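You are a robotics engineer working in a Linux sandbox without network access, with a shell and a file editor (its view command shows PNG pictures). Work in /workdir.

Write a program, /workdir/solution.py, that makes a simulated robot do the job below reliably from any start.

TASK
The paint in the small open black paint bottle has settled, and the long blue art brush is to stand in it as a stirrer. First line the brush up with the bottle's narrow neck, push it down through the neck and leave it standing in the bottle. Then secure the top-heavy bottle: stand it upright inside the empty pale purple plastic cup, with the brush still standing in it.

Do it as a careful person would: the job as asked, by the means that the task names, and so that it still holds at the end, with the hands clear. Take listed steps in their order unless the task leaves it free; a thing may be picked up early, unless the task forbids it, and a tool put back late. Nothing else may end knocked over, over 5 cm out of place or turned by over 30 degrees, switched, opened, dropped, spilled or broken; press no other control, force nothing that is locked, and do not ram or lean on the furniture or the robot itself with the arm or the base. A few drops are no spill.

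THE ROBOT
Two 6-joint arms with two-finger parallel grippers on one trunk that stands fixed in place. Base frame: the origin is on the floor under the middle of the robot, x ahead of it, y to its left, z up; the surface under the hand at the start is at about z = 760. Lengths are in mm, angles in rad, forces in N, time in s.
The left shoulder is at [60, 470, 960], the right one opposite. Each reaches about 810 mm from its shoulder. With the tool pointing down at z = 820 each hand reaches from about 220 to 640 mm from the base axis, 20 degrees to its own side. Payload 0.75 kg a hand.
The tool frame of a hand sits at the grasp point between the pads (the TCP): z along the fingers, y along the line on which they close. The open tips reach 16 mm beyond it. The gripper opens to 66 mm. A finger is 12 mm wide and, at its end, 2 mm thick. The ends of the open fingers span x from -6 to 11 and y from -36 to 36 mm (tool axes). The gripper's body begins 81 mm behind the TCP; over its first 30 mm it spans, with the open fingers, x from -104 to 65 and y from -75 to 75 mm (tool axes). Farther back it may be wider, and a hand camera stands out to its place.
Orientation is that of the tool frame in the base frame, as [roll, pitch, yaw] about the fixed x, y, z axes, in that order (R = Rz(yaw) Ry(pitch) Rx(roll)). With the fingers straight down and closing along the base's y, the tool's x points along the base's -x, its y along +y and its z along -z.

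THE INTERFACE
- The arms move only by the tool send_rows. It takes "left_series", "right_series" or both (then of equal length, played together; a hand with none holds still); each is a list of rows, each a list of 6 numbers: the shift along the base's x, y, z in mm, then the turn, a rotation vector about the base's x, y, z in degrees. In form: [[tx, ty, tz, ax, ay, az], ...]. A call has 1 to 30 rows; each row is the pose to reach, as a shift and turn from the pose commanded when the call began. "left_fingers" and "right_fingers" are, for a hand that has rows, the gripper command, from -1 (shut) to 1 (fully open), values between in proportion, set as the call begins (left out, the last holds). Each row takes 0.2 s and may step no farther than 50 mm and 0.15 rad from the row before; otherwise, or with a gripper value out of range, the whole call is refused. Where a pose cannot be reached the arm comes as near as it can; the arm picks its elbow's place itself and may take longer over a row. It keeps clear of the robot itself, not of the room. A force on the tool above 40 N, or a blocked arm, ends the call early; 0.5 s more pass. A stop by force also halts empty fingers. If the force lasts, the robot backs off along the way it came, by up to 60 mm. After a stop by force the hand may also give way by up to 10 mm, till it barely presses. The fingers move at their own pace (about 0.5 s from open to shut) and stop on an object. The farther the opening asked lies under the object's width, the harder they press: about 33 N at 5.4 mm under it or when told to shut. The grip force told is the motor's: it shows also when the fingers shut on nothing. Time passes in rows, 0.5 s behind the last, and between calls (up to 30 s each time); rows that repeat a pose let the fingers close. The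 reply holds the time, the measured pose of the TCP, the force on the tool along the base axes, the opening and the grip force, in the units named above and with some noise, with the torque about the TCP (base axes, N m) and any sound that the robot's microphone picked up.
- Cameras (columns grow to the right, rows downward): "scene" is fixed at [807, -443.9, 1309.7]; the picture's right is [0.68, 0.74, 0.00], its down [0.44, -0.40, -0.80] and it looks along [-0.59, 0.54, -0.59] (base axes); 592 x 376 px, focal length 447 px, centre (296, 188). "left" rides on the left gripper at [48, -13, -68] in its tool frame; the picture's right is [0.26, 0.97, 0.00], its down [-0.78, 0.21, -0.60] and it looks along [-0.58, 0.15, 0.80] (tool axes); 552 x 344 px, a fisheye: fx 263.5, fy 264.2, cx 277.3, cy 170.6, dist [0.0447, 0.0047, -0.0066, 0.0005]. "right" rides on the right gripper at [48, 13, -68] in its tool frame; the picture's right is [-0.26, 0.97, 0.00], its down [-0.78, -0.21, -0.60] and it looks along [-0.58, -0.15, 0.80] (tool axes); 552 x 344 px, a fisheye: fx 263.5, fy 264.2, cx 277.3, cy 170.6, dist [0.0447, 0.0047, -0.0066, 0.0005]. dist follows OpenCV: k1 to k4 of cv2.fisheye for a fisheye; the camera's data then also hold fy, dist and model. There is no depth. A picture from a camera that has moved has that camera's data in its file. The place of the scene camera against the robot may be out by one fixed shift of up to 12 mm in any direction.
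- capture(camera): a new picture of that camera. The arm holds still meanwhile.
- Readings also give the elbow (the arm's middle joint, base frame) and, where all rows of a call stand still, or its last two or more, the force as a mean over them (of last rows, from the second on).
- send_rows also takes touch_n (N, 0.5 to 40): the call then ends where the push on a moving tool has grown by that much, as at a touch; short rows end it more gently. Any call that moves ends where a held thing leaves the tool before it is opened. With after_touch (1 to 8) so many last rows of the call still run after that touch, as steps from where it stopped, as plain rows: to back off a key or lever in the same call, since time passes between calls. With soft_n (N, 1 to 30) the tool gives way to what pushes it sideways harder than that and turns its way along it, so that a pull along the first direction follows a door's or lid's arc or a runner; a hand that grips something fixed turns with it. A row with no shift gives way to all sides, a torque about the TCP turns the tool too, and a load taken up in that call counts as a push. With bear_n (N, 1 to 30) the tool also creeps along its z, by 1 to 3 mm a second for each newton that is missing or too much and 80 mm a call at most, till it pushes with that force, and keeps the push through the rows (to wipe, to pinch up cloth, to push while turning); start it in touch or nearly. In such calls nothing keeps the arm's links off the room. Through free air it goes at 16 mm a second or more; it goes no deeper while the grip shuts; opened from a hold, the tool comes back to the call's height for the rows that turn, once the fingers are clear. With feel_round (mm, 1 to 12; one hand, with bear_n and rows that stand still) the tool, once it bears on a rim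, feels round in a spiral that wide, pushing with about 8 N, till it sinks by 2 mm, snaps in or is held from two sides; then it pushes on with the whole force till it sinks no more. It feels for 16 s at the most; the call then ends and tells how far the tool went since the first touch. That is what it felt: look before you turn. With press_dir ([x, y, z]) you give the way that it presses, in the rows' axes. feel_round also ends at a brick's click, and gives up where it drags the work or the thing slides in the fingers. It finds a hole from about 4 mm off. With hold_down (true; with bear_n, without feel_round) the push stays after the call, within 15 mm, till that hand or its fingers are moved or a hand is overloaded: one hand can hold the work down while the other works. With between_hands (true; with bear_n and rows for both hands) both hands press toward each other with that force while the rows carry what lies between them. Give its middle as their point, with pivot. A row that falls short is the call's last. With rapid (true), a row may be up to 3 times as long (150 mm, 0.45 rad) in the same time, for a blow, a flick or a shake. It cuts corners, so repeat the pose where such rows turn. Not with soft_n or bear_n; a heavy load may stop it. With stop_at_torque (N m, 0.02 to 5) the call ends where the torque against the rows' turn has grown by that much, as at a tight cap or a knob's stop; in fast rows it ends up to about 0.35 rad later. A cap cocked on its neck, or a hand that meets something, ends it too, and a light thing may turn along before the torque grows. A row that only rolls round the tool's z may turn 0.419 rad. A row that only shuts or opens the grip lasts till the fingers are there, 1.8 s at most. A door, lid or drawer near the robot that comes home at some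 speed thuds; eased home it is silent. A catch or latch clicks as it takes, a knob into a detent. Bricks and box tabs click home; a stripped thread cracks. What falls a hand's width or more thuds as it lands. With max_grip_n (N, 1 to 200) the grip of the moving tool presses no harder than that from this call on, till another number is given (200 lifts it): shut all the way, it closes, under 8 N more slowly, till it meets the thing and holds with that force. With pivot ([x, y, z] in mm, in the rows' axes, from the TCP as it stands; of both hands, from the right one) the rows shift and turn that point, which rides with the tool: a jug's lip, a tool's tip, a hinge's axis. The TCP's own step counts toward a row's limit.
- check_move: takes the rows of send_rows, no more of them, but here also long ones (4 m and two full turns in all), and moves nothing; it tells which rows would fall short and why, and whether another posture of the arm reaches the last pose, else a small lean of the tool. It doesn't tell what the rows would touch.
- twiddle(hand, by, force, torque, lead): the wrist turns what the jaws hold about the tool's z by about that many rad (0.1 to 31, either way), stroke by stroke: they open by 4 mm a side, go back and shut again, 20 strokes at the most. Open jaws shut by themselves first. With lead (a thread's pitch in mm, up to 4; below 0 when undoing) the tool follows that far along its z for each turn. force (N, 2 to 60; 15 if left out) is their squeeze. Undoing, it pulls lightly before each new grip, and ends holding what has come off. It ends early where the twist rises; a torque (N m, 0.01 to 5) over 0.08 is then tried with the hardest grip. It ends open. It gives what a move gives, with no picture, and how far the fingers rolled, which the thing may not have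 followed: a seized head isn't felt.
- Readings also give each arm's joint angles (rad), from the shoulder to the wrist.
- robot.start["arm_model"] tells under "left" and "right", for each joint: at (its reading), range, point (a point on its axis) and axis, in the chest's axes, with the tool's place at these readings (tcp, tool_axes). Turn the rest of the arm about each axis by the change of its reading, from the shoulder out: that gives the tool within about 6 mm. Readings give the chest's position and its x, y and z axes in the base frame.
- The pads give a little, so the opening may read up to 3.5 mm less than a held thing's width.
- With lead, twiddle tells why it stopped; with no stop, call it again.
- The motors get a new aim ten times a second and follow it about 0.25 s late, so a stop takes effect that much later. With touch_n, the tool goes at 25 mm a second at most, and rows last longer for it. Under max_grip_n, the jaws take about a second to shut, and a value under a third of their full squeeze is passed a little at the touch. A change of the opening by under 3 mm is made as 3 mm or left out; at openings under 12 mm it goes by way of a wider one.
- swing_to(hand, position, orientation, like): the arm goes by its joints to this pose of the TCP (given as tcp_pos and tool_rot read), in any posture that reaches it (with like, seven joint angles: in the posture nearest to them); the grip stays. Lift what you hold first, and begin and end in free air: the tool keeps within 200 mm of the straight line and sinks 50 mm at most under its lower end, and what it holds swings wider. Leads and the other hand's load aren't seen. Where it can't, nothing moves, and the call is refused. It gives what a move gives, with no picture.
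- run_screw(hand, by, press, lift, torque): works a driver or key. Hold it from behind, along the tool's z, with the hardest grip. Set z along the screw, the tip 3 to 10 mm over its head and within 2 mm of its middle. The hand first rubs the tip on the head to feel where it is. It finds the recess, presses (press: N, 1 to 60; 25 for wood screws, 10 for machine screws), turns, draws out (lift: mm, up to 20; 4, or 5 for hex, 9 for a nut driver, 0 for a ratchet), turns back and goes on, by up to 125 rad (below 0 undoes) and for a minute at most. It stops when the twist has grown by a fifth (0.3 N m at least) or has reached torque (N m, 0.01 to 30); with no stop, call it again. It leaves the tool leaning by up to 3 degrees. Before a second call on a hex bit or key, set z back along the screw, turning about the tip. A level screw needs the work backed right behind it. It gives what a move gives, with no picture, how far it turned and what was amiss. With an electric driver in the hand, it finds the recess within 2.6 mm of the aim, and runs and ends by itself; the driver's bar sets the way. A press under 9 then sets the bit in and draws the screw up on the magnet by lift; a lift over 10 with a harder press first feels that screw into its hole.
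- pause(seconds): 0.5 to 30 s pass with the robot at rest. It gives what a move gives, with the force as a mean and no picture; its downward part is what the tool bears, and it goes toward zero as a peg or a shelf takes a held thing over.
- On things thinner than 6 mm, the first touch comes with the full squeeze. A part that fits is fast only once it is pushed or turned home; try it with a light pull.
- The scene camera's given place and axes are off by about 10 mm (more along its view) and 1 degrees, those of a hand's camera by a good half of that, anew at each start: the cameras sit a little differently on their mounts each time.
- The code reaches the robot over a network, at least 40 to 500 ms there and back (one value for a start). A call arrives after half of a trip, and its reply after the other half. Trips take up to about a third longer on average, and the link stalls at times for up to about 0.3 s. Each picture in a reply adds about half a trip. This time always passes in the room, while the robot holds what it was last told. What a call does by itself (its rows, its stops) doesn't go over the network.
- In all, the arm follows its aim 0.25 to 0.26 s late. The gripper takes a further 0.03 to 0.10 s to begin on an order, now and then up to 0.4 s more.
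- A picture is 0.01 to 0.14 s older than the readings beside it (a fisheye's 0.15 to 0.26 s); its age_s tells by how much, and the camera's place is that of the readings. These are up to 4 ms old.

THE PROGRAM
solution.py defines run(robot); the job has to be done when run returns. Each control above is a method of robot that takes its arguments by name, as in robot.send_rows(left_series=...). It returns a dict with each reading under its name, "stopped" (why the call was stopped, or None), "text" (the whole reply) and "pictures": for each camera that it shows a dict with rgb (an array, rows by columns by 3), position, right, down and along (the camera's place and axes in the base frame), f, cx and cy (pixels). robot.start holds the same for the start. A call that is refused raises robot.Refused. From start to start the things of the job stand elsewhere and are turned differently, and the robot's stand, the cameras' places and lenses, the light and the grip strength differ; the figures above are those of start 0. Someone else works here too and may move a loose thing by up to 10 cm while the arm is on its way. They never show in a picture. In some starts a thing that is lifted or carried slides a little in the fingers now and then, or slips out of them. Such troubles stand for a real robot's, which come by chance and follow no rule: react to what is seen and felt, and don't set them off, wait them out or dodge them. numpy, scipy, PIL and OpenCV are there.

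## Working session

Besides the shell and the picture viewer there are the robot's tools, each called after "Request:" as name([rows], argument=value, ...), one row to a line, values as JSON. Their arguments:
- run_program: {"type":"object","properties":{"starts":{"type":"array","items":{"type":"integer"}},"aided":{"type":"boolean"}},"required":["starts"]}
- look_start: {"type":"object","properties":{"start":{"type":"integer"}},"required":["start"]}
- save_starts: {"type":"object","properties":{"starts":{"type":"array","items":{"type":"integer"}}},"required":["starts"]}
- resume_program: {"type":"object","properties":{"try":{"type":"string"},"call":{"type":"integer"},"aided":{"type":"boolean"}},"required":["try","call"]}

Start 0 reads:
time: 0.0
left_tcp_pos: [351.7, 227.1, 1066.4]
left_tool_rot: [3.135, -0.009, 3.14]
left_force: [0.4, 0.1, -0.3]
left_ft_torque: [0.0, 0.0, 0.02]
left_opening: 66.0
left_grasp_force: 0.1
left_joint angles: [0.695, 0.075, 0.0, 1.457, 0.0, 1.621, 0.693]
left_elbow: [123.0, 417.0, 1255.1]
right_tcp_pos: [401.5, -116.1, 969.1]
right_tool_rot: [-3.131, -0.01, -3.14]
right_force: [-0.9, -0.4, 0.3]
right_ft_torque: [-0.02, 0.03, 0.02]
right_opening: 66.0
right_grasp_force: 0.0
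right_joint angles: [0.803, 0.499, 0.0, 1.159, 0.0, 1.497, 0.801]
right_elbow: [196.0, -328.9, 1195.0]
chest position: [-0.0, 0.1, 960.0]
chest axes: [[1.0, 0.0, 0.0], [0.0, 1.0, 0.0], [0.0, 0.0, 1.0]]
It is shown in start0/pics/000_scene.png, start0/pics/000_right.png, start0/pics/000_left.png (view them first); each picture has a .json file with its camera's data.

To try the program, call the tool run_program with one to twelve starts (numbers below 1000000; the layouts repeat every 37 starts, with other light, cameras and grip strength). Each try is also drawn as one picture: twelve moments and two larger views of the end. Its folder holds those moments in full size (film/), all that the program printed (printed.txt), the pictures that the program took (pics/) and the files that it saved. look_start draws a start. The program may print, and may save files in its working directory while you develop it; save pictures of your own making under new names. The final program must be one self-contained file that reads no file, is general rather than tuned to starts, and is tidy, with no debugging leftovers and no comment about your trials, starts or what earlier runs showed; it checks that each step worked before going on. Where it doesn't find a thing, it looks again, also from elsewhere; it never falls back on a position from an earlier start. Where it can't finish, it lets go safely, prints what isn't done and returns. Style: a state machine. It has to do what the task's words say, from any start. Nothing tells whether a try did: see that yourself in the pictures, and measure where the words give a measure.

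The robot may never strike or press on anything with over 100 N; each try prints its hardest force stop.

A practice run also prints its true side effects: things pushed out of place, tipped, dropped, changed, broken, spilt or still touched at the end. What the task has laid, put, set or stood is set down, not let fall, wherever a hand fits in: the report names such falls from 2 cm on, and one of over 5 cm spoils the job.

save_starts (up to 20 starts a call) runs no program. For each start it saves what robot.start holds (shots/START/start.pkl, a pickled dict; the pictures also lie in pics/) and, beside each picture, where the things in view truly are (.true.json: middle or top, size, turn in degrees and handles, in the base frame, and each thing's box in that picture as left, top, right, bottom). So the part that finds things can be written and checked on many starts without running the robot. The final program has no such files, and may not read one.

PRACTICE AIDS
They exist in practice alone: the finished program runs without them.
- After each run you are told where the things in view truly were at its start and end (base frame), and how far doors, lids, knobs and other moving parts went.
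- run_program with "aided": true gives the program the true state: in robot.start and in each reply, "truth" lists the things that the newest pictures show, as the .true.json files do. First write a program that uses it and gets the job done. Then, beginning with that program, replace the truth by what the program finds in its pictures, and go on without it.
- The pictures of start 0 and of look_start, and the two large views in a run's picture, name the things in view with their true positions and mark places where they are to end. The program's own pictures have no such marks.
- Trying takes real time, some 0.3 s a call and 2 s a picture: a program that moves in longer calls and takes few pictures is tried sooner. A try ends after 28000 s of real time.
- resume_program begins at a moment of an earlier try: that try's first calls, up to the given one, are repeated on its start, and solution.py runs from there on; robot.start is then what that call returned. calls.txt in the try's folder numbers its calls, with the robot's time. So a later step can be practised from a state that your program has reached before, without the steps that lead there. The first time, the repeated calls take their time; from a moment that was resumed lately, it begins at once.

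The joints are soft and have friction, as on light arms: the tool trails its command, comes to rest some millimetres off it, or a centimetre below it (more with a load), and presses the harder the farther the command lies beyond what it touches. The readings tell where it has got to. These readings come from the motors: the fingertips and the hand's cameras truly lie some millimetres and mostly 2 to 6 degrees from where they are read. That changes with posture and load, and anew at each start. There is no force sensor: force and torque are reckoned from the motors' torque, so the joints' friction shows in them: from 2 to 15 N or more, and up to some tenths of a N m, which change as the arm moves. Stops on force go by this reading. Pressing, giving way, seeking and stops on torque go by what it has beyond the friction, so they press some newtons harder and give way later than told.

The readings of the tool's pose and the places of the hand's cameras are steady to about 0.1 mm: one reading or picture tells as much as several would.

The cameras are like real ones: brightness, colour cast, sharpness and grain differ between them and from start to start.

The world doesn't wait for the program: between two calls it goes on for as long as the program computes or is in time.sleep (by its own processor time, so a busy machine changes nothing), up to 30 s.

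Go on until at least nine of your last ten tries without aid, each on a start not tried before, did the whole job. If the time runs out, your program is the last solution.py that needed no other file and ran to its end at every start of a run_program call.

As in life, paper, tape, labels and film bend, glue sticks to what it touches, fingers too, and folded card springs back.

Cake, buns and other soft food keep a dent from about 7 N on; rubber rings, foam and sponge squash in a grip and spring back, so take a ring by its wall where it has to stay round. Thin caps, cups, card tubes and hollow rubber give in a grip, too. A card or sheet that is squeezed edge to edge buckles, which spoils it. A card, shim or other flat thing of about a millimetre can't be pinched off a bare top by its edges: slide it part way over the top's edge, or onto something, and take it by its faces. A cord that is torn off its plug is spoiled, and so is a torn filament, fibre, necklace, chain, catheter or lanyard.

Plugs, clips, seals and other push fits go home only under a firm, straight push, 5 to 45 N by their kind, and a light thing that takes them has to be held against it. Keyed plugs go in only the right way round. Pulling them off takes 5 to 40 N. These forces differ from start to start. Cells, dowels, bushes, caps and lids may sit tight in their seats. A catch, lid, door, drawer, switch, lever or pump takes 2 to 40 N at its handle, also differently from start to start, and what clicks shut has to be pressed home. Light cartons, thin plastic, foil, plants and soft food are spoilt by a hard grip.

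```bash
cd /workdir; ls -laR . | head -50; cat start0/pics/*.json; nproc; free -g; python3 -c "import cv2, scipy, numpy; print(cv2.__version__, scipy.__version__, numpy.__version__)"; pip list 2>/dev/null
```

```text
.:
total 16
drwxr-xr-x  4 agent agent 4096 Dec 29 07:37 .
drwxr-xr-x 22 root  root  4096 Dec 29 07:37 ..
drwxr-xr-x  2 agent agent 4096 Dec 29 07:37 pics
drwxr-xr-x  3 agent agent 4096 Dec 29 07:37 start0

./pics:
total 8
drwxr-xr-x 2 agent agent 4096 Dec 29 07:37 .
drwxr-xr-x 4 agent agent 4096 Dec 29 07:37 ..

./start0:
total 12
drwxr-xr-x 3 agent agent 4096 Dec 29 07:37 .
drwxr-xr-x 4 agent agent 4096 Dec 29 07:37 ..
drwxr-xr-x 2 agent agent 4096 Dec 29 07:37 pics

./start0/pics:
total 1000
drwxr-xr-x 2 agent agent   4096 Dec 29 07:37 .
drwxr-xr-x 3 agent agent   4096 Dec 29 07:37 ..
-rw-r--r-- 1 agent agent    272 Jan  1  1970 000_left.json
-rw-r--r-- 1 agent agent 304568 Jan  1  1970 000_left.png
-rw-r--r-- 1 agent agent    272 Jan  1  1970 000_right.json
-rw-r--r-- 1 agent agent 304906 Jan  1  1970 000_right.png
-rw-r--r-- 1 agent agent    195 Jan  1  1970 000_scene.json
-rw-r--r-- 1 agent agent 388351 Jan  1  1970 000_scene.png
{"position": [304.5, 214.0, 1135.2], "right": [-0.2539, 0.9672, 0.0082], "down": [0.7803, 0.1997, 0.5926], "along": [0.5716, 0.1568, -0.8055], "f": 263.5, "cx": 277.3, "cy": 170.6, "fy": 264.2, "dist": [0.0447, 0.0047, -0.0066, 0.0005], "model": "fisheye", "age_s": 0.229}{"position": [354.9, -102.7, 1038.1], "right": [0.2551, 0.9668, -0.0122], "down": [0.781, -0.1986, 0.5921], "along": [0.57, -0.1606, -0.8058], "f": 263.5, "cx": 277.3, "cy": 170.6, "fy": 264.2, "dist": [0.0447, 0.0047, -0.0066, 0.0005], "model": "fisheye", "age_s": 0.215}{"position": [807.0, -443.9, 1309.7], "right": [0.6765, 0.7364, 0.0], "down": [0.437, -0.4014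, -0.8049], "along": [-0.5928, 0.5445, -0.5934], "f": 447.4, "cx": 296.0, "cy": 188.0, "age_s": 0.025}2
               total        used        free      shared  buff/cache   available
Mem:               3           0           3           0           0           3
Swap:              0           0           0
4.12.0 1.16.1 2.3.5
```

View /workdir/start0/pics/000_scene.png

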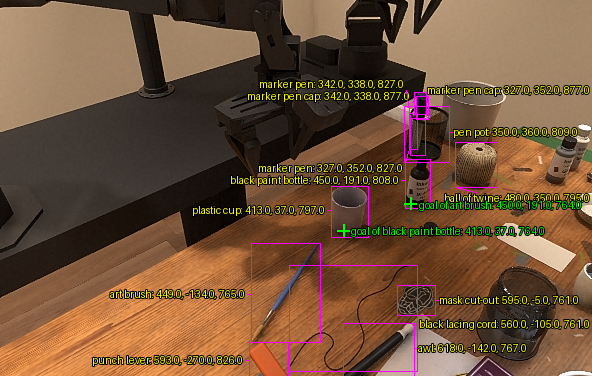

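View /workdir/start0/pics/000_right.png

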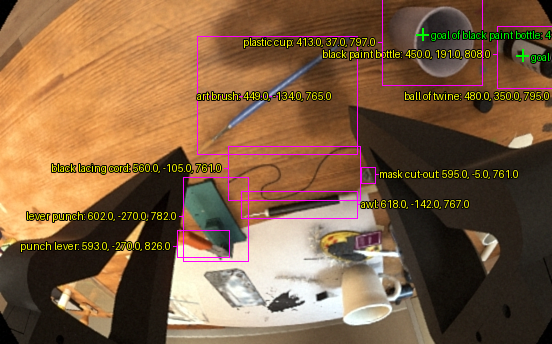

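View /workdir/start0/pics/000_left.png

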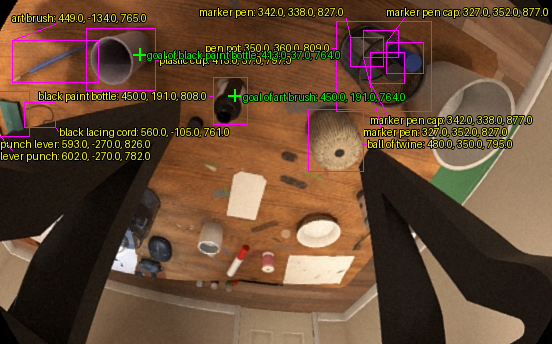

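Request:
save_starts(starts=[0,1,2,3,4,5,6,7,8,9,10,11,12,13,14,15,16,17,18,19])

```text
shots/0: start.pkl, pics/000_scene.true.json, pics/000_right.true.json, pics/000_left.true.json
shots/1: start.pkl, pics/000_scene.true.json, pics/000_right.true.json, pics/000_left.true.json
shots/2: start.pkl, pics/000_scene.true.json, pics/000_right.true.json, pics/000_left.true.json
shots/3: start.pkl, pics/000_scene.true.json, pics/000_right.true.json, pics/000_left.true.json
shots/4: start.pkl, pics/000_scene.true.json, pics/000_right.true.json, pics/000_left.true.json
shots/5: start.pkl, pics/000_scene.true.json, pics/000_right.true.json, pics/000_left.true.json
shots/6: start.pkl, pics/000_scene.true.json, pics/000_right.true.json, pics/000_left.true.json
shots/7: start.pkl, pics/000_scene.true.json, pics/000_right.true.json, pics/000_left.true.json
shots/8: start.pkl, pics/000_scene.true.json, pics/000_right.true.json, pics/000_left.true.json
shots/9: start.pkl, pics/000_scene.true.json, pics/000_right.true.json, pics/000_left.true.json
shots/10: start.pkl, pics/000_scene.true.json, pics/000_right.true.json, pics/000_left.true.json
shots/11: start.pkl, pics/000_scene.true.json, pics/000_right.true.json, pics/000_left.true.json
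shots/12: start.pkl, pics/000_scene.true.json, pics/000_right.true.json, pics/000_left.true.json
shots/13: start.pkl, pics/000_scene.true.json, pics/000_right.true.json, pics/000_left.true.json
shots/14: start.pkl, pics/000_scene.true.json, pics/000_right.true.json, pics/000_left.true.json
shots/15: start.pkl, pics/000_scene.true.json, pics/000_right.true.json, pics/000_left.true.json
shots/16: start.pkl, pics/000_scene.true.json, pics/000_right.true.json, pics/000_left.true.json
shots/17: start.pkl, pics/000_scene.true.json, pics/000_right.true.json, pics/000_left.true.json
shots/18: start.pkl, pics/000_scene.true.json, pics/000_right.true.json, pics/000_left.true.json
shots/19: start.pkl, pics/000_scene.true.json, pics/000_right.true.json, pics/000_left.true.json
```

```bash
cd /workdir; ls shots/0 shots/0/pics; cat shots/0/pics/000_scene.true.json; python3 -c "
import pickle
d=pickle.load(open('shots/0/start.pkl','rb'))
for k,v in d.items():
    if k=='pictures':
        for c,p in v.items(): print(c,{a:(b if a!='rgb' else b.shape) for a,b in p.items()})
    else: print(k,repr(v))
"
```

```text
shots/0:
pics
start.pkl

shots/0/pics:
000_left.json
000_left.png
000_left.true.json
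000_right.json
000_right.png
000_right.true.json
000_scene.json
000_scene.png
000_scene.true.json
{"time_s": 0.0, "things": [{"name": "art brush", "centre": [449.0, -134.0, 765.0], "size": [225.0, 9.0, 10.0], "yaw": -69.0, "tilt": 0, "foot_top_z": [760.0, 770.0], "box": [251, 243, 320, 342]}, {"name": "paint black", "top": [450.0, 191.0, 764.0], "size": [22.0, 22.0], "yaw": 84.0}, {"name": "black paint bottle", "centre": [450.0, 191.0, 808.0], "size": [35.0, 35.0, 96.0], "yaw": 84.0, "tilt": 0, "foot_top_z": [760.0, 856.0], "box": [405, 159, 430, 208]}, {"name": "lilac cup", "top": [413.0, 37.0, 764.0], "size": [33.0, 33.0], "yaw": -160.0}, {"name": "marker pen cap", "centre": [342.0, 338.0, 877.0], "size": [18.0, 18.0, 45.0], "yaw": 90.0, "tilt": 0, "foot_top_z": [854.0, 899.0], "box": [416, 96, 428, 119]}, {"name": "marker pen cap", "centre": [327.0, 352.0, 877.0], "size": [18.0, 18.0, 45.0], "yaw": 90.0, "tilt": 0, "foot_top_z": [854.0, 899.0], "box": [414, 92, 426, 114]}, {"name": "plastic cup", "centre": [413.0, 37.0, 797.0], "size": [62.0, 60.0, 73.0], "yaw": -160.0, "tilt": 0, "foot_top_z": [760.0, 833.0], "box": [331, 186, 368, 237]}, {"name": "black lacing cord", "centre": [560.0, -105.0, 761.0], "corners": [[552.0, 52.0, 761.0], [550.0, -222.0, 761.0], [594.0, -182.0, 761.0], [554.0, 54.0, 761.0]], "top_z": 761.0, "box": [289, 265, 417, 371]}, {"name": "marker pen", "centre": [342.0, 338.0, 827.0], "size": [18.0, 18.0, 126.0], "yaw": 90.0, "tilt": 0, "foot_top_z": [764.0, 890.0], "box": [410, 118, 425, 155]}, {"name": "marker pen", "centre": [327.0, 352.0, 827.0], "size": [18.0, 18.0, 126.0], "yaw": 90.0, "tilt": 0, "foot_top_z": [764.0, 890.0], "box": [409, 113, 417, 149]}, {"name": "punch lever", "centre": [593.0, -270.0, 826.0], "handles": [[566.0, -270.0, 844.0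]], "moves": "turns", "axis": [0.0, -1.0, 0.0], "pivot": [657.0, -270.0, 797.0], "now": -0.0, "shut_open": [0.0, 24.0], "box": [249, 342, 288, 376]}, {"name": "awl", "centre": [618.0, -142.0, 767.0], "size": [176.0, 14.0, 14.0], "yaw": -93.0, "tilt": 9, "foot_top_z": [759.0, 775.0], "box": [343, 323, 414, 376]}, {"name": "pen pot", "centre": [350.0, 360.0, 809.0], "size": [80.0, 80.0, 98.0], "yaw": 90.0, "tilt": 0, "foot_top_z": [760.0, 858.0], "box": [404, 106, 449, 162]}, {"name": "mask cut-out", "centre": [595.0, -5.0, 761.0], "size": [51.0, 76.0, 1.0], "yaw": -180.0, "tilt": 0, "foot_top_z": [760.0, 761.0], "box": [397, 285, 435, 315]}, {"name": "ball of twine", "centre": [480.0, 350.0, 795.0], "size": [73.0, 73.0, 70.0], "yaw": 90.0, "tilt": 0, "foot_top_z": [760.0, 830.0], "box": [455, 142, 497, 187]}, {"name": "lever punch", "centre": [602.0, -270.0, 782.0], "size": [62.0, 134.0, 43.0], "yaw": 90.0, "tilt": 0, "foot_top_z": [760.0, 803.0]}]}stopped None
text 'time: 0.0\nleft_tcp_pos: [351.7, 227.1, 1066.4]\nleft_tool_rot: [3.135, -0.009, 3.14]\nleft_force: [0.4, 0.1, -0.3]\nleft_ft_torque: [0.0, 0.0, 0.02]\nleft_opening: 66.0\nleft_grasp_force: 0.1\nleft_joint angles: [0.695, 0.075, 0.0, 1.457, 0.0, 1.621, 0.693]\nleft_elbow: [123.0, 417.0, 1255.1]\nright_tcp_pos: [401.5, -116.1, 969.1]\nright_tool_rot: [-3.131, -0.01, -3.14]\nright_force: [-0.9, -0.4, 0.3]\nright_ft_torque: [-0.02, 0.03, 0.02]\nright_opening: 66.0\nright_grasp_force: 0.0\nright_joint angles: [0.803, 0.499, 0.0, 1.159, 0.0, 1.497, 0.801]\nright_elbow: [196.0, -328.9, 1195.0]\nchest position: [-0.0, 0.1, 960.0]\nchest axes: [[1.0, 0.0, 0.0], [0.0, 1.0, 0.0], [0.0, 0.0, 1.0]]'
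time 0.0
left_tcp_pos [351.7, 227.1, 1066.4]
left_tool_rot [3.135, -0.009, 3.14]
left_force [0.4, 0.1, -0.3]
left_ft_torque [0.0, 0.0, 0.02]
left_opening 66.0
left_grasp_force 0.1
left_joint angles [0.695, 0.075, 0.0, 1.457, 0.0, 1.621, 0.693]
left_elbow [123.0, 417.0, 1255.1]
right_tcp_pos [401.5, -116.1, 969.1]
right_tool_rot [-3.131, -0.01, -3.14]
right_force [-0.9, -0.4, 0.3]
right_ft_torque [-0.02, 0.03, 0.02]
right_opening 66.0
right_grasp_force 0.0
right_joint angles [0.803, 0.499, 0.0, 1.159, 0.0, 1.497, 0.801]
right_elbow [196.0, -328.9, 1195.0]
chest position [-0.0, 0.1, 960.0]
chest axes [[1.0, 0.0, 0.0], [0.0, 1.0, 0.0], [0.0, 0.0, 1.0]]
scene {'position': array([ 807. , -443.9, 1309.7]), 'right': array([0.6765, 0.7364, 0.    ]), 'down': array([ 0.437 , -0.4014, -0.8049]), 'along': array([-0.5928,  0.5445, -0.5934]), 'f': 447.4, 'cx': 296.0, 'cy': 188.0, 'age_s': 0.025, 'rgb': (376, 592, 3)}
right {'position': array([ 354.9, -102.7, 1038.1]), 'right': array([ 0.2551,  0.9668, -0.0122]), 'down': array([ 0.781 , -0.1986,  0.5921]), 'along': array([ 0.57  , -0.1606, -0.8058]), 'f': 263.5, 'cx': 277.3, 'cy': 170.6, 'fy': 264.2, 'dist': array([ 0.0447,  0.0047, -0.0066,  0.0005]), 'model': 'fisheye', 'age_s': 0.215, 'rgb': (344, 552, 3)}
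left {'position': array([ 304.5,  214. , 1135.2]), 'right': array([-0.2539,  0.9672,  0.0082]), 'down': array([0.7803, 0.1997, 0.5926]), 'along': array([ 0.5716,  0.1568, -0.8055]), 'f': 263.5, 'cx': 277.3, 'cy': 170.6, 'fy': 264.2, 'dist': array([ 0.0447,  0.0047, -0.0066,  0.0005]), 'model': 'fisheye', 'age_s': 0.229, 'rgb': (344, 552, 3)}
arm_model {'left': {'at': [0.69464, 0.07575, 0.0, 1.45683, 0.00017, 1.62089, 0.6922], 'range': [[-3.05433, 3.05433], [-1.81514, 1.22173], [0.0, 0.0], [0.03491, 3.10669], [-3.05433, 3.05433], [-1.8326, 2.19911], [-3.05433, 3.05433]], 'point': [[60.0, 470.0, -48.0], [60.0, 470.0, 0.0], [60.0, 470.0, 0.0], [123.1, 417.5, 294.6], [276.6, 289.5, 302.3], [353.4, 225.6, 306.1], [352.4, 226.4, 201.4]], 'axis': [[0.0, 0.0, -1.0], [0.6401, 0.7683, 0.0], [0.0, 0.0, 0.0], [0.6401, 0.7683, 0.0], [-0.7677, 0.6396, -0.0382], [0.6401, 0.7683, -0.0002], [0.0092, -0.0075, 0.9999]], 'slides': [False, False, False, False, False, False, False], 'tcp': [351.6, 227.1, 106.4], 'tool_axes': [[-1.0, 0.0016, 0.0085], [0.0016, 1.0, 0.0075], [-0.0085, 0.0075, -0.9999]]}, 'right': {'at': [0.80303, 0.49882, 0.0, 1.15925, 0.0007, 1.49784, 0.80058], 'range': [[-3.05433, 3.05433], [-1.81514, 1.22173], [0.0, 0.0], [0.03491, 3.10669], [-3.05433, 3.05433], [-1.8326, 2.19911], [-3.05433, 3.05433]], 'point': [[60.0, -470.0, -48.1], [60.0, -470.0, 0.0], [60.0, -470.0, 0.0], [196.0, -329.1, 235.0], [334.4, -185.8, 217.5], [403.6, -114.1, 208.8], [402.5, -115.1, 104.1]], 'axis': [[0.0, 0.0, 1.0], [-0.7195, 0.6945, 0.0], [0.0, 0.0, 0.0], [-0.7195, 0.6945, 0.0], [0.6919, 0.7167, -0.0872], [-0.7194, 0.6946, 0.0007], [-0.0104, -0.0098, -0.9999]], 'slides': [False, False, False, False, False, False, False], 'tcp': [401.6, -116.1, 9.1], 'tool_axes': [[-1.0, -0.0016, 0.0097], [-0.0017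, 1.0, -0.0098], [-0.0096, -0.0098, -0.9999]]}}
```

Request:
save_starts(starts=[20,21,22,23,24,25,26,27,28,29,30,31,32,33,34,35,36])

```text
shots/20: start.pkl, pics/000_scene.true.json, pics/000_right.true.json, pics/000_left.true.json
shots/21: start.pkl, pics/000_scene.true.json, pics/000_right.true.json, pics/000_left.true.json
shots/22: start.pkl, pics/000_scene.true.json, pics/000_right.true.json, pics/000_left.true.json
shots/23: start.pkl, pics/000_scene.true.json, pics/000_right.true.json, pics/000_left.true.json
shots/24: start.pkl, pics/000_scene.true.json, pics/000_right.true.json, pics/000_left.true.json
shots/25: start.pkl, pics/000_scene.true.json, pics/000_right.true.json, pics/000_left.true.json
shots/26: start.pkl, pics/000_scene.true.json, pics/000_right.true.json, pics/000_left.true.json
shots/27: start.pkl, pics/000_scene.true.json, pics/000_right.true.json, pics/000_left.true.json
shots/28: start.pkl, pics/000_scene.true.json, pics/000_right.true.json, pics/000_left.true.json
shots/29: start.pkl, pics/000_scene.true.json, pics/000_right.true.json, pics/000_left.true.json
shots/30: start.pkl, pics/000_scene.true.json, pics/000_right.true.json, pics/000_left.true.json
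shots/31: start.pkl, pics/000_scene.true.json, pics/000_right.true.json, pics/000_left.true.json
shots/32: start.pkl, pics/000_scene.true.json, pics/000_right.true.json, pics/000_left.true.json
shots/33: start.pkl, pics/000_scene.true.json, pics/000_right.true.json, pics/000_left.true.json
shots/34: start.pkl, pics/000_scene.true.json, pics/000_right.true.json, pics/000_left.true.json
shots/35: start.pkl, pics/000_scene.true.json, pics/000_right.true.json, pics/000_left.true.json
shots/36: start.pkl, pics/000_scene.true.json, pics/000_right.true.json, pics/000_left.true.json
```

```bash
cd /workdir; mkdir -p dev; cat > dev/summ.py <<'E'
import pickle,json,glob,numpy as np
for s in range(37):
    try: d=pickle.load(open(f'shots/{s}/start.pkl','rb'))
    except: continue
    T={}
    for c in ['scene','left','right']:
        for t in json.load(open(f'shots/{s}/pics/000_{c}.true.json'))['things']:
            T.setdefault(t['name'],t)
    b=T.get('art brush'); o=T.get('black paint bottle'); c=T.get('plastic cup')
    print(s,'br',b and (b['centre'],b['size'],b['yaw'],b['tilt']),'bo',o and (o['centre'],o['size']),'cup',c and (c['centre'],c['size']))
    print('    L',d['left_tcp_pos'],'R',d['right_tcp_pos'],'cam',d['pictures']['scene']['position'],d['pictures']['scene']['f'], d['arm_model']['left']['point'][1], d['chest position'])
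E
python3 dev/summ.py
```

```text
0 br ([449.0, -134.0, 765.0], [225.0, 9.0, 10.0], -69.0, 0) bo ([450.0, 191.0, 808.0], [35.0, 35.0, 96.0]) cup ([413.0, 37.0, 797.0], [62.0, 60.0, 73.0])
    L [351.7, 227.1, 1066.4] R [401.5, -116.1, 969.1] cam [ 807.  -443.9 1309.7] 447.4 [60.0, 470.0, 0.0] [-0.0, 0.1, 960.0]
1 br ([473.0, -234.0, 765.0], [225.0, 9.0, 10.0], -80.0, 0) bo ([428.0, 118.0, 808.0], [35.0, 35.0, 96.0]) cup ([373.0, -53.0, 797.0], [62.0, 60.0, 73.0])
    L [365.8, 202.2, 988.9] R [338.2, -103.6, 1024.4] cam [ 937.3 -568.1 1744. ] 516.5 [60.0, 470.0, 0.0] [-0.1, 0.0, 960.0]
2 br ([482.0, -193.0, 765.0], [225.0, 9.0, 10.0], -97.0, 0) bo ([500.0, 195.0, 808.0], [35.0, 35.0, 96.0]) cup ([397.0, -4.0, 797.0], [62.0, 60.0, 73.0])
    L [355.8, 219.2, 1037.2] R [286.2, -47.3, 1045.1] cam [ 741.6 -308.6 1528.9] 423.5 [60.0, 470.0, 0.0] [-0.1, -0.0, 960.0]
3 br ([368.0, -207.0, 765.0], [225.0, 9.0, 10.0], 178.0, 0) bo ([382.0, 142.0, 808.0], [35.0, 35.0, 96.0]) cup ([298.0, 23.0, 797.0], [62.0, 60.0, 73.0])
    L [444.9, 263.1, 972.3] R [345.5, -78.6, 1026.5] cam [  25.4  402.8 1557. ] 516.5 [60.0, 470.0, 0.0] [-0.1, 0.1, 960.1]
4 br ([446.0, -58.0, 765.0], [225.0, 9.0, 10.0], 122.0, 0) bo ([500.0, 181.0, 808.0], [35.0, 35.0, 96.0]) cup ([388.0, 142.0, 797.0], [62.0, 60.0, 73.0])
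    L [432.5, 369.8, 1071.8] R [353.4, -14.0, 972.5] cam [-207.7  421.1 1389.3] 516.5 [60.0, 470.0, 0.0] [0.1, -0.0, 960.0]
5 br ([499.0, -158.0, 765.0], [225.0, 9.0, 10.0], -97.0, 0) bo ([451.0, 55.0, 808.0], [35.0, 35.0, 96.0]) cup ([387.0, -43.0, 797.0], [62.0, 60.0, 73.0])
    L [268.9, 108.8, 1069.8] R [365.8, -202.8, 1047.6] cam [ 949.6 -175.  1310.6] 495.7 [60.0, 470.0, 0.0] [-0.1, 0.0, 959.8]
6 br ([430.0, -120.0, 765.0], [225.0, 9.0, 10.0], -119.0, 0) bo ([477.0, 57.0, 808.0], [35.0, 35.0, 96.0]) cup ([305.0, 86.0, 797.0], [62.0, 60.0, 73.0])
    L [328.7, 132.0, 1058.6] R [262.9, -122.6, 1072.7] cam [ 445.2 -655.9 1312.8] 472.8 [60.0, 470.0, 0.0] [0.0, 0.0, 959.8]
7 br ([452.0, -194.0, 765.0], [225.0, 9.0, 10.0], 88.0, 0) bo ([436.0, 97.0, 808.0], [35.0, 35.0, 96.0]) cup ([309.0, -53.0, 797.0], [62.0, 60.0, 73.0])
    L [314.1, 164.3, 1072.3] R [326.4, -136.9, 1059.4] cam [ 641.6  383.8 1417.5] 516.5 [60.0, 470.0, 0.0] [0.2, 0.3, 960.0]
8 br ([490.0, -189.0, 765.0], [225.0, 9.0, 10.0], -86.0, 0) bo ([424.0, 116.0, 808.0], [35.0, 35.0, 96.0]) cup ([351.0, -69.0, 797.0], [62.0, 60.0, 73.0])
    L [380.9, 172.3, 980.5] R [331.7, -122.3, 1018.3] cam [ 756.2 -421.5 1442.3] 410.5 [60.0, 470.0, 0.0] [-0.1, 0.1, 959.9]
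9 br ([351.0, -72.0, 765.0], [225.0, 9.0, 10.0], 138.0, 0) bo ([480.0, 199.0, 808.0], [35.0, 35.0, 96.0]) cup ([327.0, 101.0, 797.0], [62.0, 60.0, 73.0])
    L [439.1, 333.1, 1055.1] R [351.3, -41.2, 980.4] cam [  11.4  444.4 1521.2] 516.5 [60.0, 470.0, 0.0] [-0.2, -0.1, 960.0]
10 br ([421.0, -187.0, 765.0], [225.0, 9.0, 10.0], -170.0, 0) bo ([441.0, 55.0, 808.0], [35.0, 35.0, 96.0]) cup ([416.0, -98.0, 797.0], [62.0, 60.0, 73.0])
    L [381.4, 171.4, 973.0] R [383.2, -167.6, 983.0] cam [ 823.8  688.4 1598. ] 516.5 [60.0, 470.0, 0.0] [0.1, 0.0, 960.0]
11 br ([326.0, -157.0, 765.0], [225.0, 9.0, 10.0], -105.0, 0) bo ([509.0, 65.0, 808.0], [35.0, 35.0, 96.0]) cup ([437.0, -107.0, 797.0], [62.0, 60.0, 73.0])
    L [382.3, 169.7, 978.1] R [364.6, -204.7, 1001.9] cam [ 386.6 -663.6 1286.6] 464.8 [60.0, 470.0, 0.0] [0.0, 0.2, 959.8]
12 br ([391.0, -38.0, 765.0], [225.0, 9.0, 10.0], -86.0, 0) bo ([442.0, 89.0, 808.0], [35.0, 35.0, 96.0]) cup ([325.0, 24.0, 797.0], [62.0, 60.0, 73.0])
    L [393.7, 224.3, 1014.8] R [278.2, -82.5, 1070.6] cam [ 749.   382.7 1316.2] 516.5 [60.0, 470.0, 0.0] [0.1, 0.0, 960.1]
13 br ([423.0, -193.0, 765.0], [225.0, 9.0, 10.0], 58.0, 0) bo ([418.0, -10.0, 808.0], [35.0, 35.0, 96.0]) cup ([392.0, 89.0, 797.0], [62.0, 60.0, 73.0])
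    L [336.0, 110.7, 1021.4] R [263.6, -120.4, 1074.9] cam [ -13.4  304.8 1455.4] 516.5 [60.0, 470.0, 0.0] [0.1, -0.0, 959.9]
14 br ([483.0, -10.0, 765.0], [225.0, 9.0, 10.0], -70.0, 0) bo ([374.0, 120.0, 808.0], [35.0, 35.0, 96.0]) cup ([374.0, 18.0, 797.0], [62.0, 60.0, 73.0])
    L [324.9, 263.2, 1058.3] R [348.1, -61.8, 1007.9] cam [-102.5  477.  1384.5] 516.5 [60.0, 470.0, 0.0] [-0.0, 0.1, 960.0]
15 br ([399.0, -199.0, 765.0], [225.0, 9.0, 10.0], 44.0, 0) bo ([500.0, -34.0, 808.0], [35.0, 35.0, 96.0]) cup ([370.0, 63.0, 797.0], [62.0, 60.0, 73.0])
    L [338.5, 106.0, 1037.6] R [371.0, -192.1, 1033.6] cam [ 717.9 -354.8 1470.3] 407.8 [60.0, 470.0, 0.0] [0.0, -0.1, 960.1]
16 br ([436.0, -209.0, 765.0], [225.0, 9.0, 10.0], -115.0, 0) bo ([385.0, 94.0, 808.0], [35.0, 35.0, 96.0]) cup ([349.0, 16.0, 797.0], [62.0, 60.0, 73.0])
    L [332.4, 122.5, 1037.8] R [319.2, -155.2, 1049.4] cam [ 717.2 -321.9 1513.2] 409.0 [60.0, 470.0, 0.0] [0.1, -0.1, 960.0]
17 br ([384.0, -42.0, 765.0], [225.0, 9.0, 10.0], 33.0, 0) bo ([494.0, 123.0, 808.0], [35.0, 35.0, 96.0]) cup ([381.0, 176.0, 797.0], [62.0, 60.0, 73.0])
    L [349.9, 303.0, 1080.8] R [352.1, -38.4, 1002.0] cam [ 781.3  540.7 1282. ] 516.5 [60.0, 470.0, 0.0] [0.1, 0.0, 960.2]
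18 br ([420.0, -51.0, 765.0], [225.0, 9.0, 10.0], 1.0, 0) bo ([461.0, 91.0, 808.0], [35.0, 35.0, 96.0]) cup ([322.0, 76.0, 797.0], [62.0, 60.0, 73.0])
    L [369.3, 196.3, 1029.0] R [347.5, -67.2, 1003.7] cam [ 926.4  184.1 1276.1] 508.0 [60.0, 470.0, 0.0] [-0.1, 0.1, 959.8]
19 br ([470.0, -62.0, 765.0], [225.0, 9.0, 10.0], -76.0, 0) bo ([416.0, 136.0, 808.0], [35.0, 35.0, 96.0]) cup ([328.0, 38.0, 797.0], [62.0, 60.0, 73.0])
    L [307.3, 176.2, 1070.1] R [348.0, -65.4, 1015.5] cam [ 564.5 -536.2 1357.4] 452.7 [60.0, 470.0, 0.0] [-0.0, 0.2, 959.8]
20 br ([394.0, -180.0, 765.0], [225.0, 9.0, 10.0], -29.0, 0) bo ([477.0, 85.0, 808.0], [35.0, 35.0, 96.0]) cup ([433.0, -28.0, 797.0], [62.0, 60.0, 73.0])
    L [381.1, 171.5, 971.1] R [277.4, -85.5, 1073.5] cam [ 237.6 -597.4 1388.9] 495.6 [60.0, 470.0, 0.0] [0.0, 0.1, 960.0]
21 br ([421.0, 3.0, 765.0], [225.0, 9.0, 10.0], -94.0, 0) bo ([486.0, -72.0, 808.0], [35.0, 35.0, 96.0]) cup ([300.0, 73.0, 797.0], [62.0, 60.0, 73.0])
    L [343.7, 85.1, 1005.3] R [370.2, -194.7, 1001.2] cam [-153.4 -406.8 1357.6] 516.5 [60.0, 470.0, 0.0] [-0.1, -0.0, 959.9]
22 br ([420.0, -110.0, 765.0], [225.0, 9.0, 10.0], 178.0, 0) bo ([496.0, 63.0, 808.0], [35.0, 35.0, 96.0]) cup ([339.0, -11.0, 797.0], [62.0, 60.0, 73.0])
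    L [363.4, 207.1, 1024.9] R [334.4, -116.1, 1044.8] cam [ 765.6  619.7 1734.8] 516.5 [60.0, 470.0, 0.0] [-0.1, -0.1, 960.0]
23 br ([376.0, -169.0, 765.0], [225.0, 9.0, 10.0], 109.0, 0) bo ([506.0, 50.0, 808.0], [35.0, 35.0, 96.0]) cup ([330.0, -4.0, 797.0], [62.0, 60.0, 73.0])
    L [334.5, 117.0, 1008.8] R [313.8, -164.3, 1049.7] cam [ 249.1 -615.8 1399.7] 468.4 [60.0, 470.0, 0.0] [0.1, 0.0, 960.1]
24 br ([461.0, -197.0, 765.0], [225.0, 9.0, 10.0], -89.0, 0) bo ([438.0, 165.0, 808.0], [35.0, 35.0, 96.0]) cup ([346.0, -123.0, 797.0], [62.0, 60.0, 73.0])
    L [365.9, 202.3, 1032.0] R [336.6, -108.4, 1006.9] cam [ 797.8 -343.2 1434.4] 427.7 [60.0, 470.0, 0.0] [-0.2, 0.0, 960.1]
25 br ([457.0, -134.0, 765.0], [225.0, 9.0, 10.0], -91.0, 0) bo ([453.0, 60.0, 808.0], [35.0, 35.0, 96.0]) cup ([298.0, 3.0, 797.0], [62.0, 60.0, 73.0])
    L [274.8, 91.7, 1063.6] R [321.0, -149.2, 1043.3] cam [ 759.2 -578.9 1747.6] 516.5 [60.0, 470.0, 0.0] [0.1, -0.1, 960.0]
26 br ([459.0, -184.0, 765.0], [225.0, 9.0, 10.0], 131.0, 0) bo ([465.0, 144.0, 808.0], [35.0, 35.0, 96.0]) cup ([353.0, 97.0, 797.0], [62.0, 60.0, 73.0])
    L [330.1, 257.2, 1077.8] R [281.0, -71.4, 1037.2] cam [ 310.5 -667.3 1381.7] 446.6 [60.0, 470.0, 0.0] [0.1, 0.0, 960.1]
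27 br ([371.0, -16.0, 765.0], [225.0, 9.0, 10.0], 147.0, 0) bo ([431.0, 156.0, 808.0], [35.0, 35.0, 96.0]) cup ([375.0, -147.0, 797.0], [62.0, 60.0, 73.0])
    L [354.0, 223.4, 1060.2] R [281.3, -71.5, 1067.4] cam [ 658.3 -380.6 1378.4] 491.1 [60.0, 470.0, 0.0] [-0.1, 0.1, 960.1]
28 br ([402.0, -94.0, 765.0], [225.0, 9.0, 10.0], 10.0, 0) bo ([473.0, 36.0, 808.0], [35.0, 35.0, 96.0]) cup ([385.0, 71.0, 797.0], [62.0, 60.0, 73.0])
    L [325.6, 139.6, 1039.5] R [263.9, -120.5, 1076.9] cam [ 234.  -893.2 1461.2] 516.5 [60.0, 470.0, 0.0] [0.1, -0.1, 959.9]
29 br ([343.0, -61.0, 765.0], [225.0, 9.0, 10.0], 119.0, 0) bo ([477.0, 41.0, 808.0], [35.0, 35.0, 96.0]) cup ([395.0, 141.0, 797.0], [62.0, 60.0, 73.0])
    L [364.0, 206.2, 1017.2] R [280.8, -72.9, 1071.0] cam [ 677.4  380.5 1376.3] 516.5 [60.0, 470.0, 0.0] [-0.2, 0.2, 960.1]
30 br ([460.0, -212.0, 765.0], [225.0, 9.0, 10.0], -32.0, 0) bo ([448.0, 68.0, 808.0], [35.0, 35.0, 96.0]) cup ([402.0, -13.0, 797.0], [62.0, 60.0, 73.0])
    L [273.7, 95.9, 1068.5] R [363.6, -206.8, 1008.3] cam [ 782.5 -410.1 1443.4] 414.5 [60.0, 470.0, 0.0] [-0.0, -0.0, 960.1]
31 br ([494.0, -135.0, 765.0], [225.0, 9.0, 10.0], -88.0, 0) bo ([416.0, -20.0, 808.0], [35.0, 35.0, 96.0]) cup ([353.0, -153.0, 797.0], [62.0, 60.0, 73.0])
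    L [346.2, 73.9, 1008.1] R [371.0, -191.8, 975.0] cam [1025.5  491.4 1475.2] 516.5 [60.0, 470.0, 0.0] [-0.0, 0.0, 959.9]
32 br ([440.0, -51.0, 765.0], [225.0, 9.0, 10.0], 156.0, 0) bo ([496.0, 56.0, 808.0], [35.0, 35.0, 96.0]) cup ([398.0, 73.0, 797.0], [62.0, 60.0, 73.0])
    L [352.4, 226.8, 1074.2] R [332.8, -120.4, 1000.9] cam [ 699.9 -311.1 1441.4] 448.5 [60.0, 470.0, 0.0] [0.0, -0.0, 960.2]
33 br ([485.0, -235.0, 765.0], [225.0, 9.0, 10.0], 90.0, 0) bo ([475.0, 121.0, 808.0], [35.0, 35.0, 96.0]) cup ([457.0, 43.0, 797.0], [62.0, 60.0, 73.0])
    L [328.0, 133.8, 1007.5] R [336.7, -108.1, 982.4] cam [ 638.2  728.2 1586.3] 516.5 [60.0, 470.0, 0.0] [-0.1, -0.1, 960.0]
34 br ([342.0, -113.0, 765.0], [225.0, 9.0, 10.0], -55.0, 0) bo ([494.0, 36.0, 808.0], [35.0, 35.0, 96.0]) cup ([378.0, 129.0, 797.0], [62.0, 60.0, 73.0])
    L [373.3, 189.7, 1016.6] R [323.8, -143.7, 1012.4] cam [ -57.2  390.7 1373.7] 516.5 [60.0, 470.0, 0.0] [0.1, -0.0, 960.1]
35 br ([478.0, -163.0, 765.0], [225.0, 9.0, 10.0], -66.0, 0) bo ([426.0, 94.0, 808.0], [35.0, 35.0, 96.0]) cup ([298.0, 20.0, 797.0], [62.0, 60.0, 73.0])
    L [371.5, 191.4, 994.7] R [341.0, -93.6, 970.1] cam [ 969.5   81.5 1840.3] 516.5 [60.0, 470.0, 0.0] [-0.0, -0.0, 960.1]
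36 br ([489.0, -110.0, 765.0], [225.0, 9.0, 10.0], -107.0, 0) bo ([490.0, 80.0, 808.0], [35.0, 35.0, 96.0]) cup ([383.0, 142.0, 797.0], [62.0, 60.0, 73.0])
    L [354.0, 222.8, 1018.2] R [342.5, -89.0, 1031.3] cam [ 913.7 -248.9 1345.6] 447.8 [60.0, 470.0, 0.0] [-0.0, -0.1, 960.0]
```

```bash
cd /workdir; cat > dev/mont.py <<'E'
import pickle,sys,numpy as np,cv2
def mont(starts,name):
    rows=[]
    for s in starts:
        d=pickle.load(open(f'shots/{s}/start.pkl','rb'))
        ims=[]
        for c in ['scene','left','right']:
            im=d['pictures'][c]['rgb'][:,:,::-1].copy()
            im=cv2.copyMakeBorder(im,0,376-im.shape[0],0,0,cv2.BORDER_CONSTANT)
            cv2.putText(im,f'{s} {c}',(5,20),0,0.6,(0,255,255),2)
            ims.append(im)
        rows.append(np.hstack(ims))
    cv2.imwrite(name,np.vstack(rows))
for i in range(0,37,4):
    mont(range(i,min(i+4,37)),f'dev/m{i}.png')
E
python3 dev/mont.py
```

```text
(no output)
```

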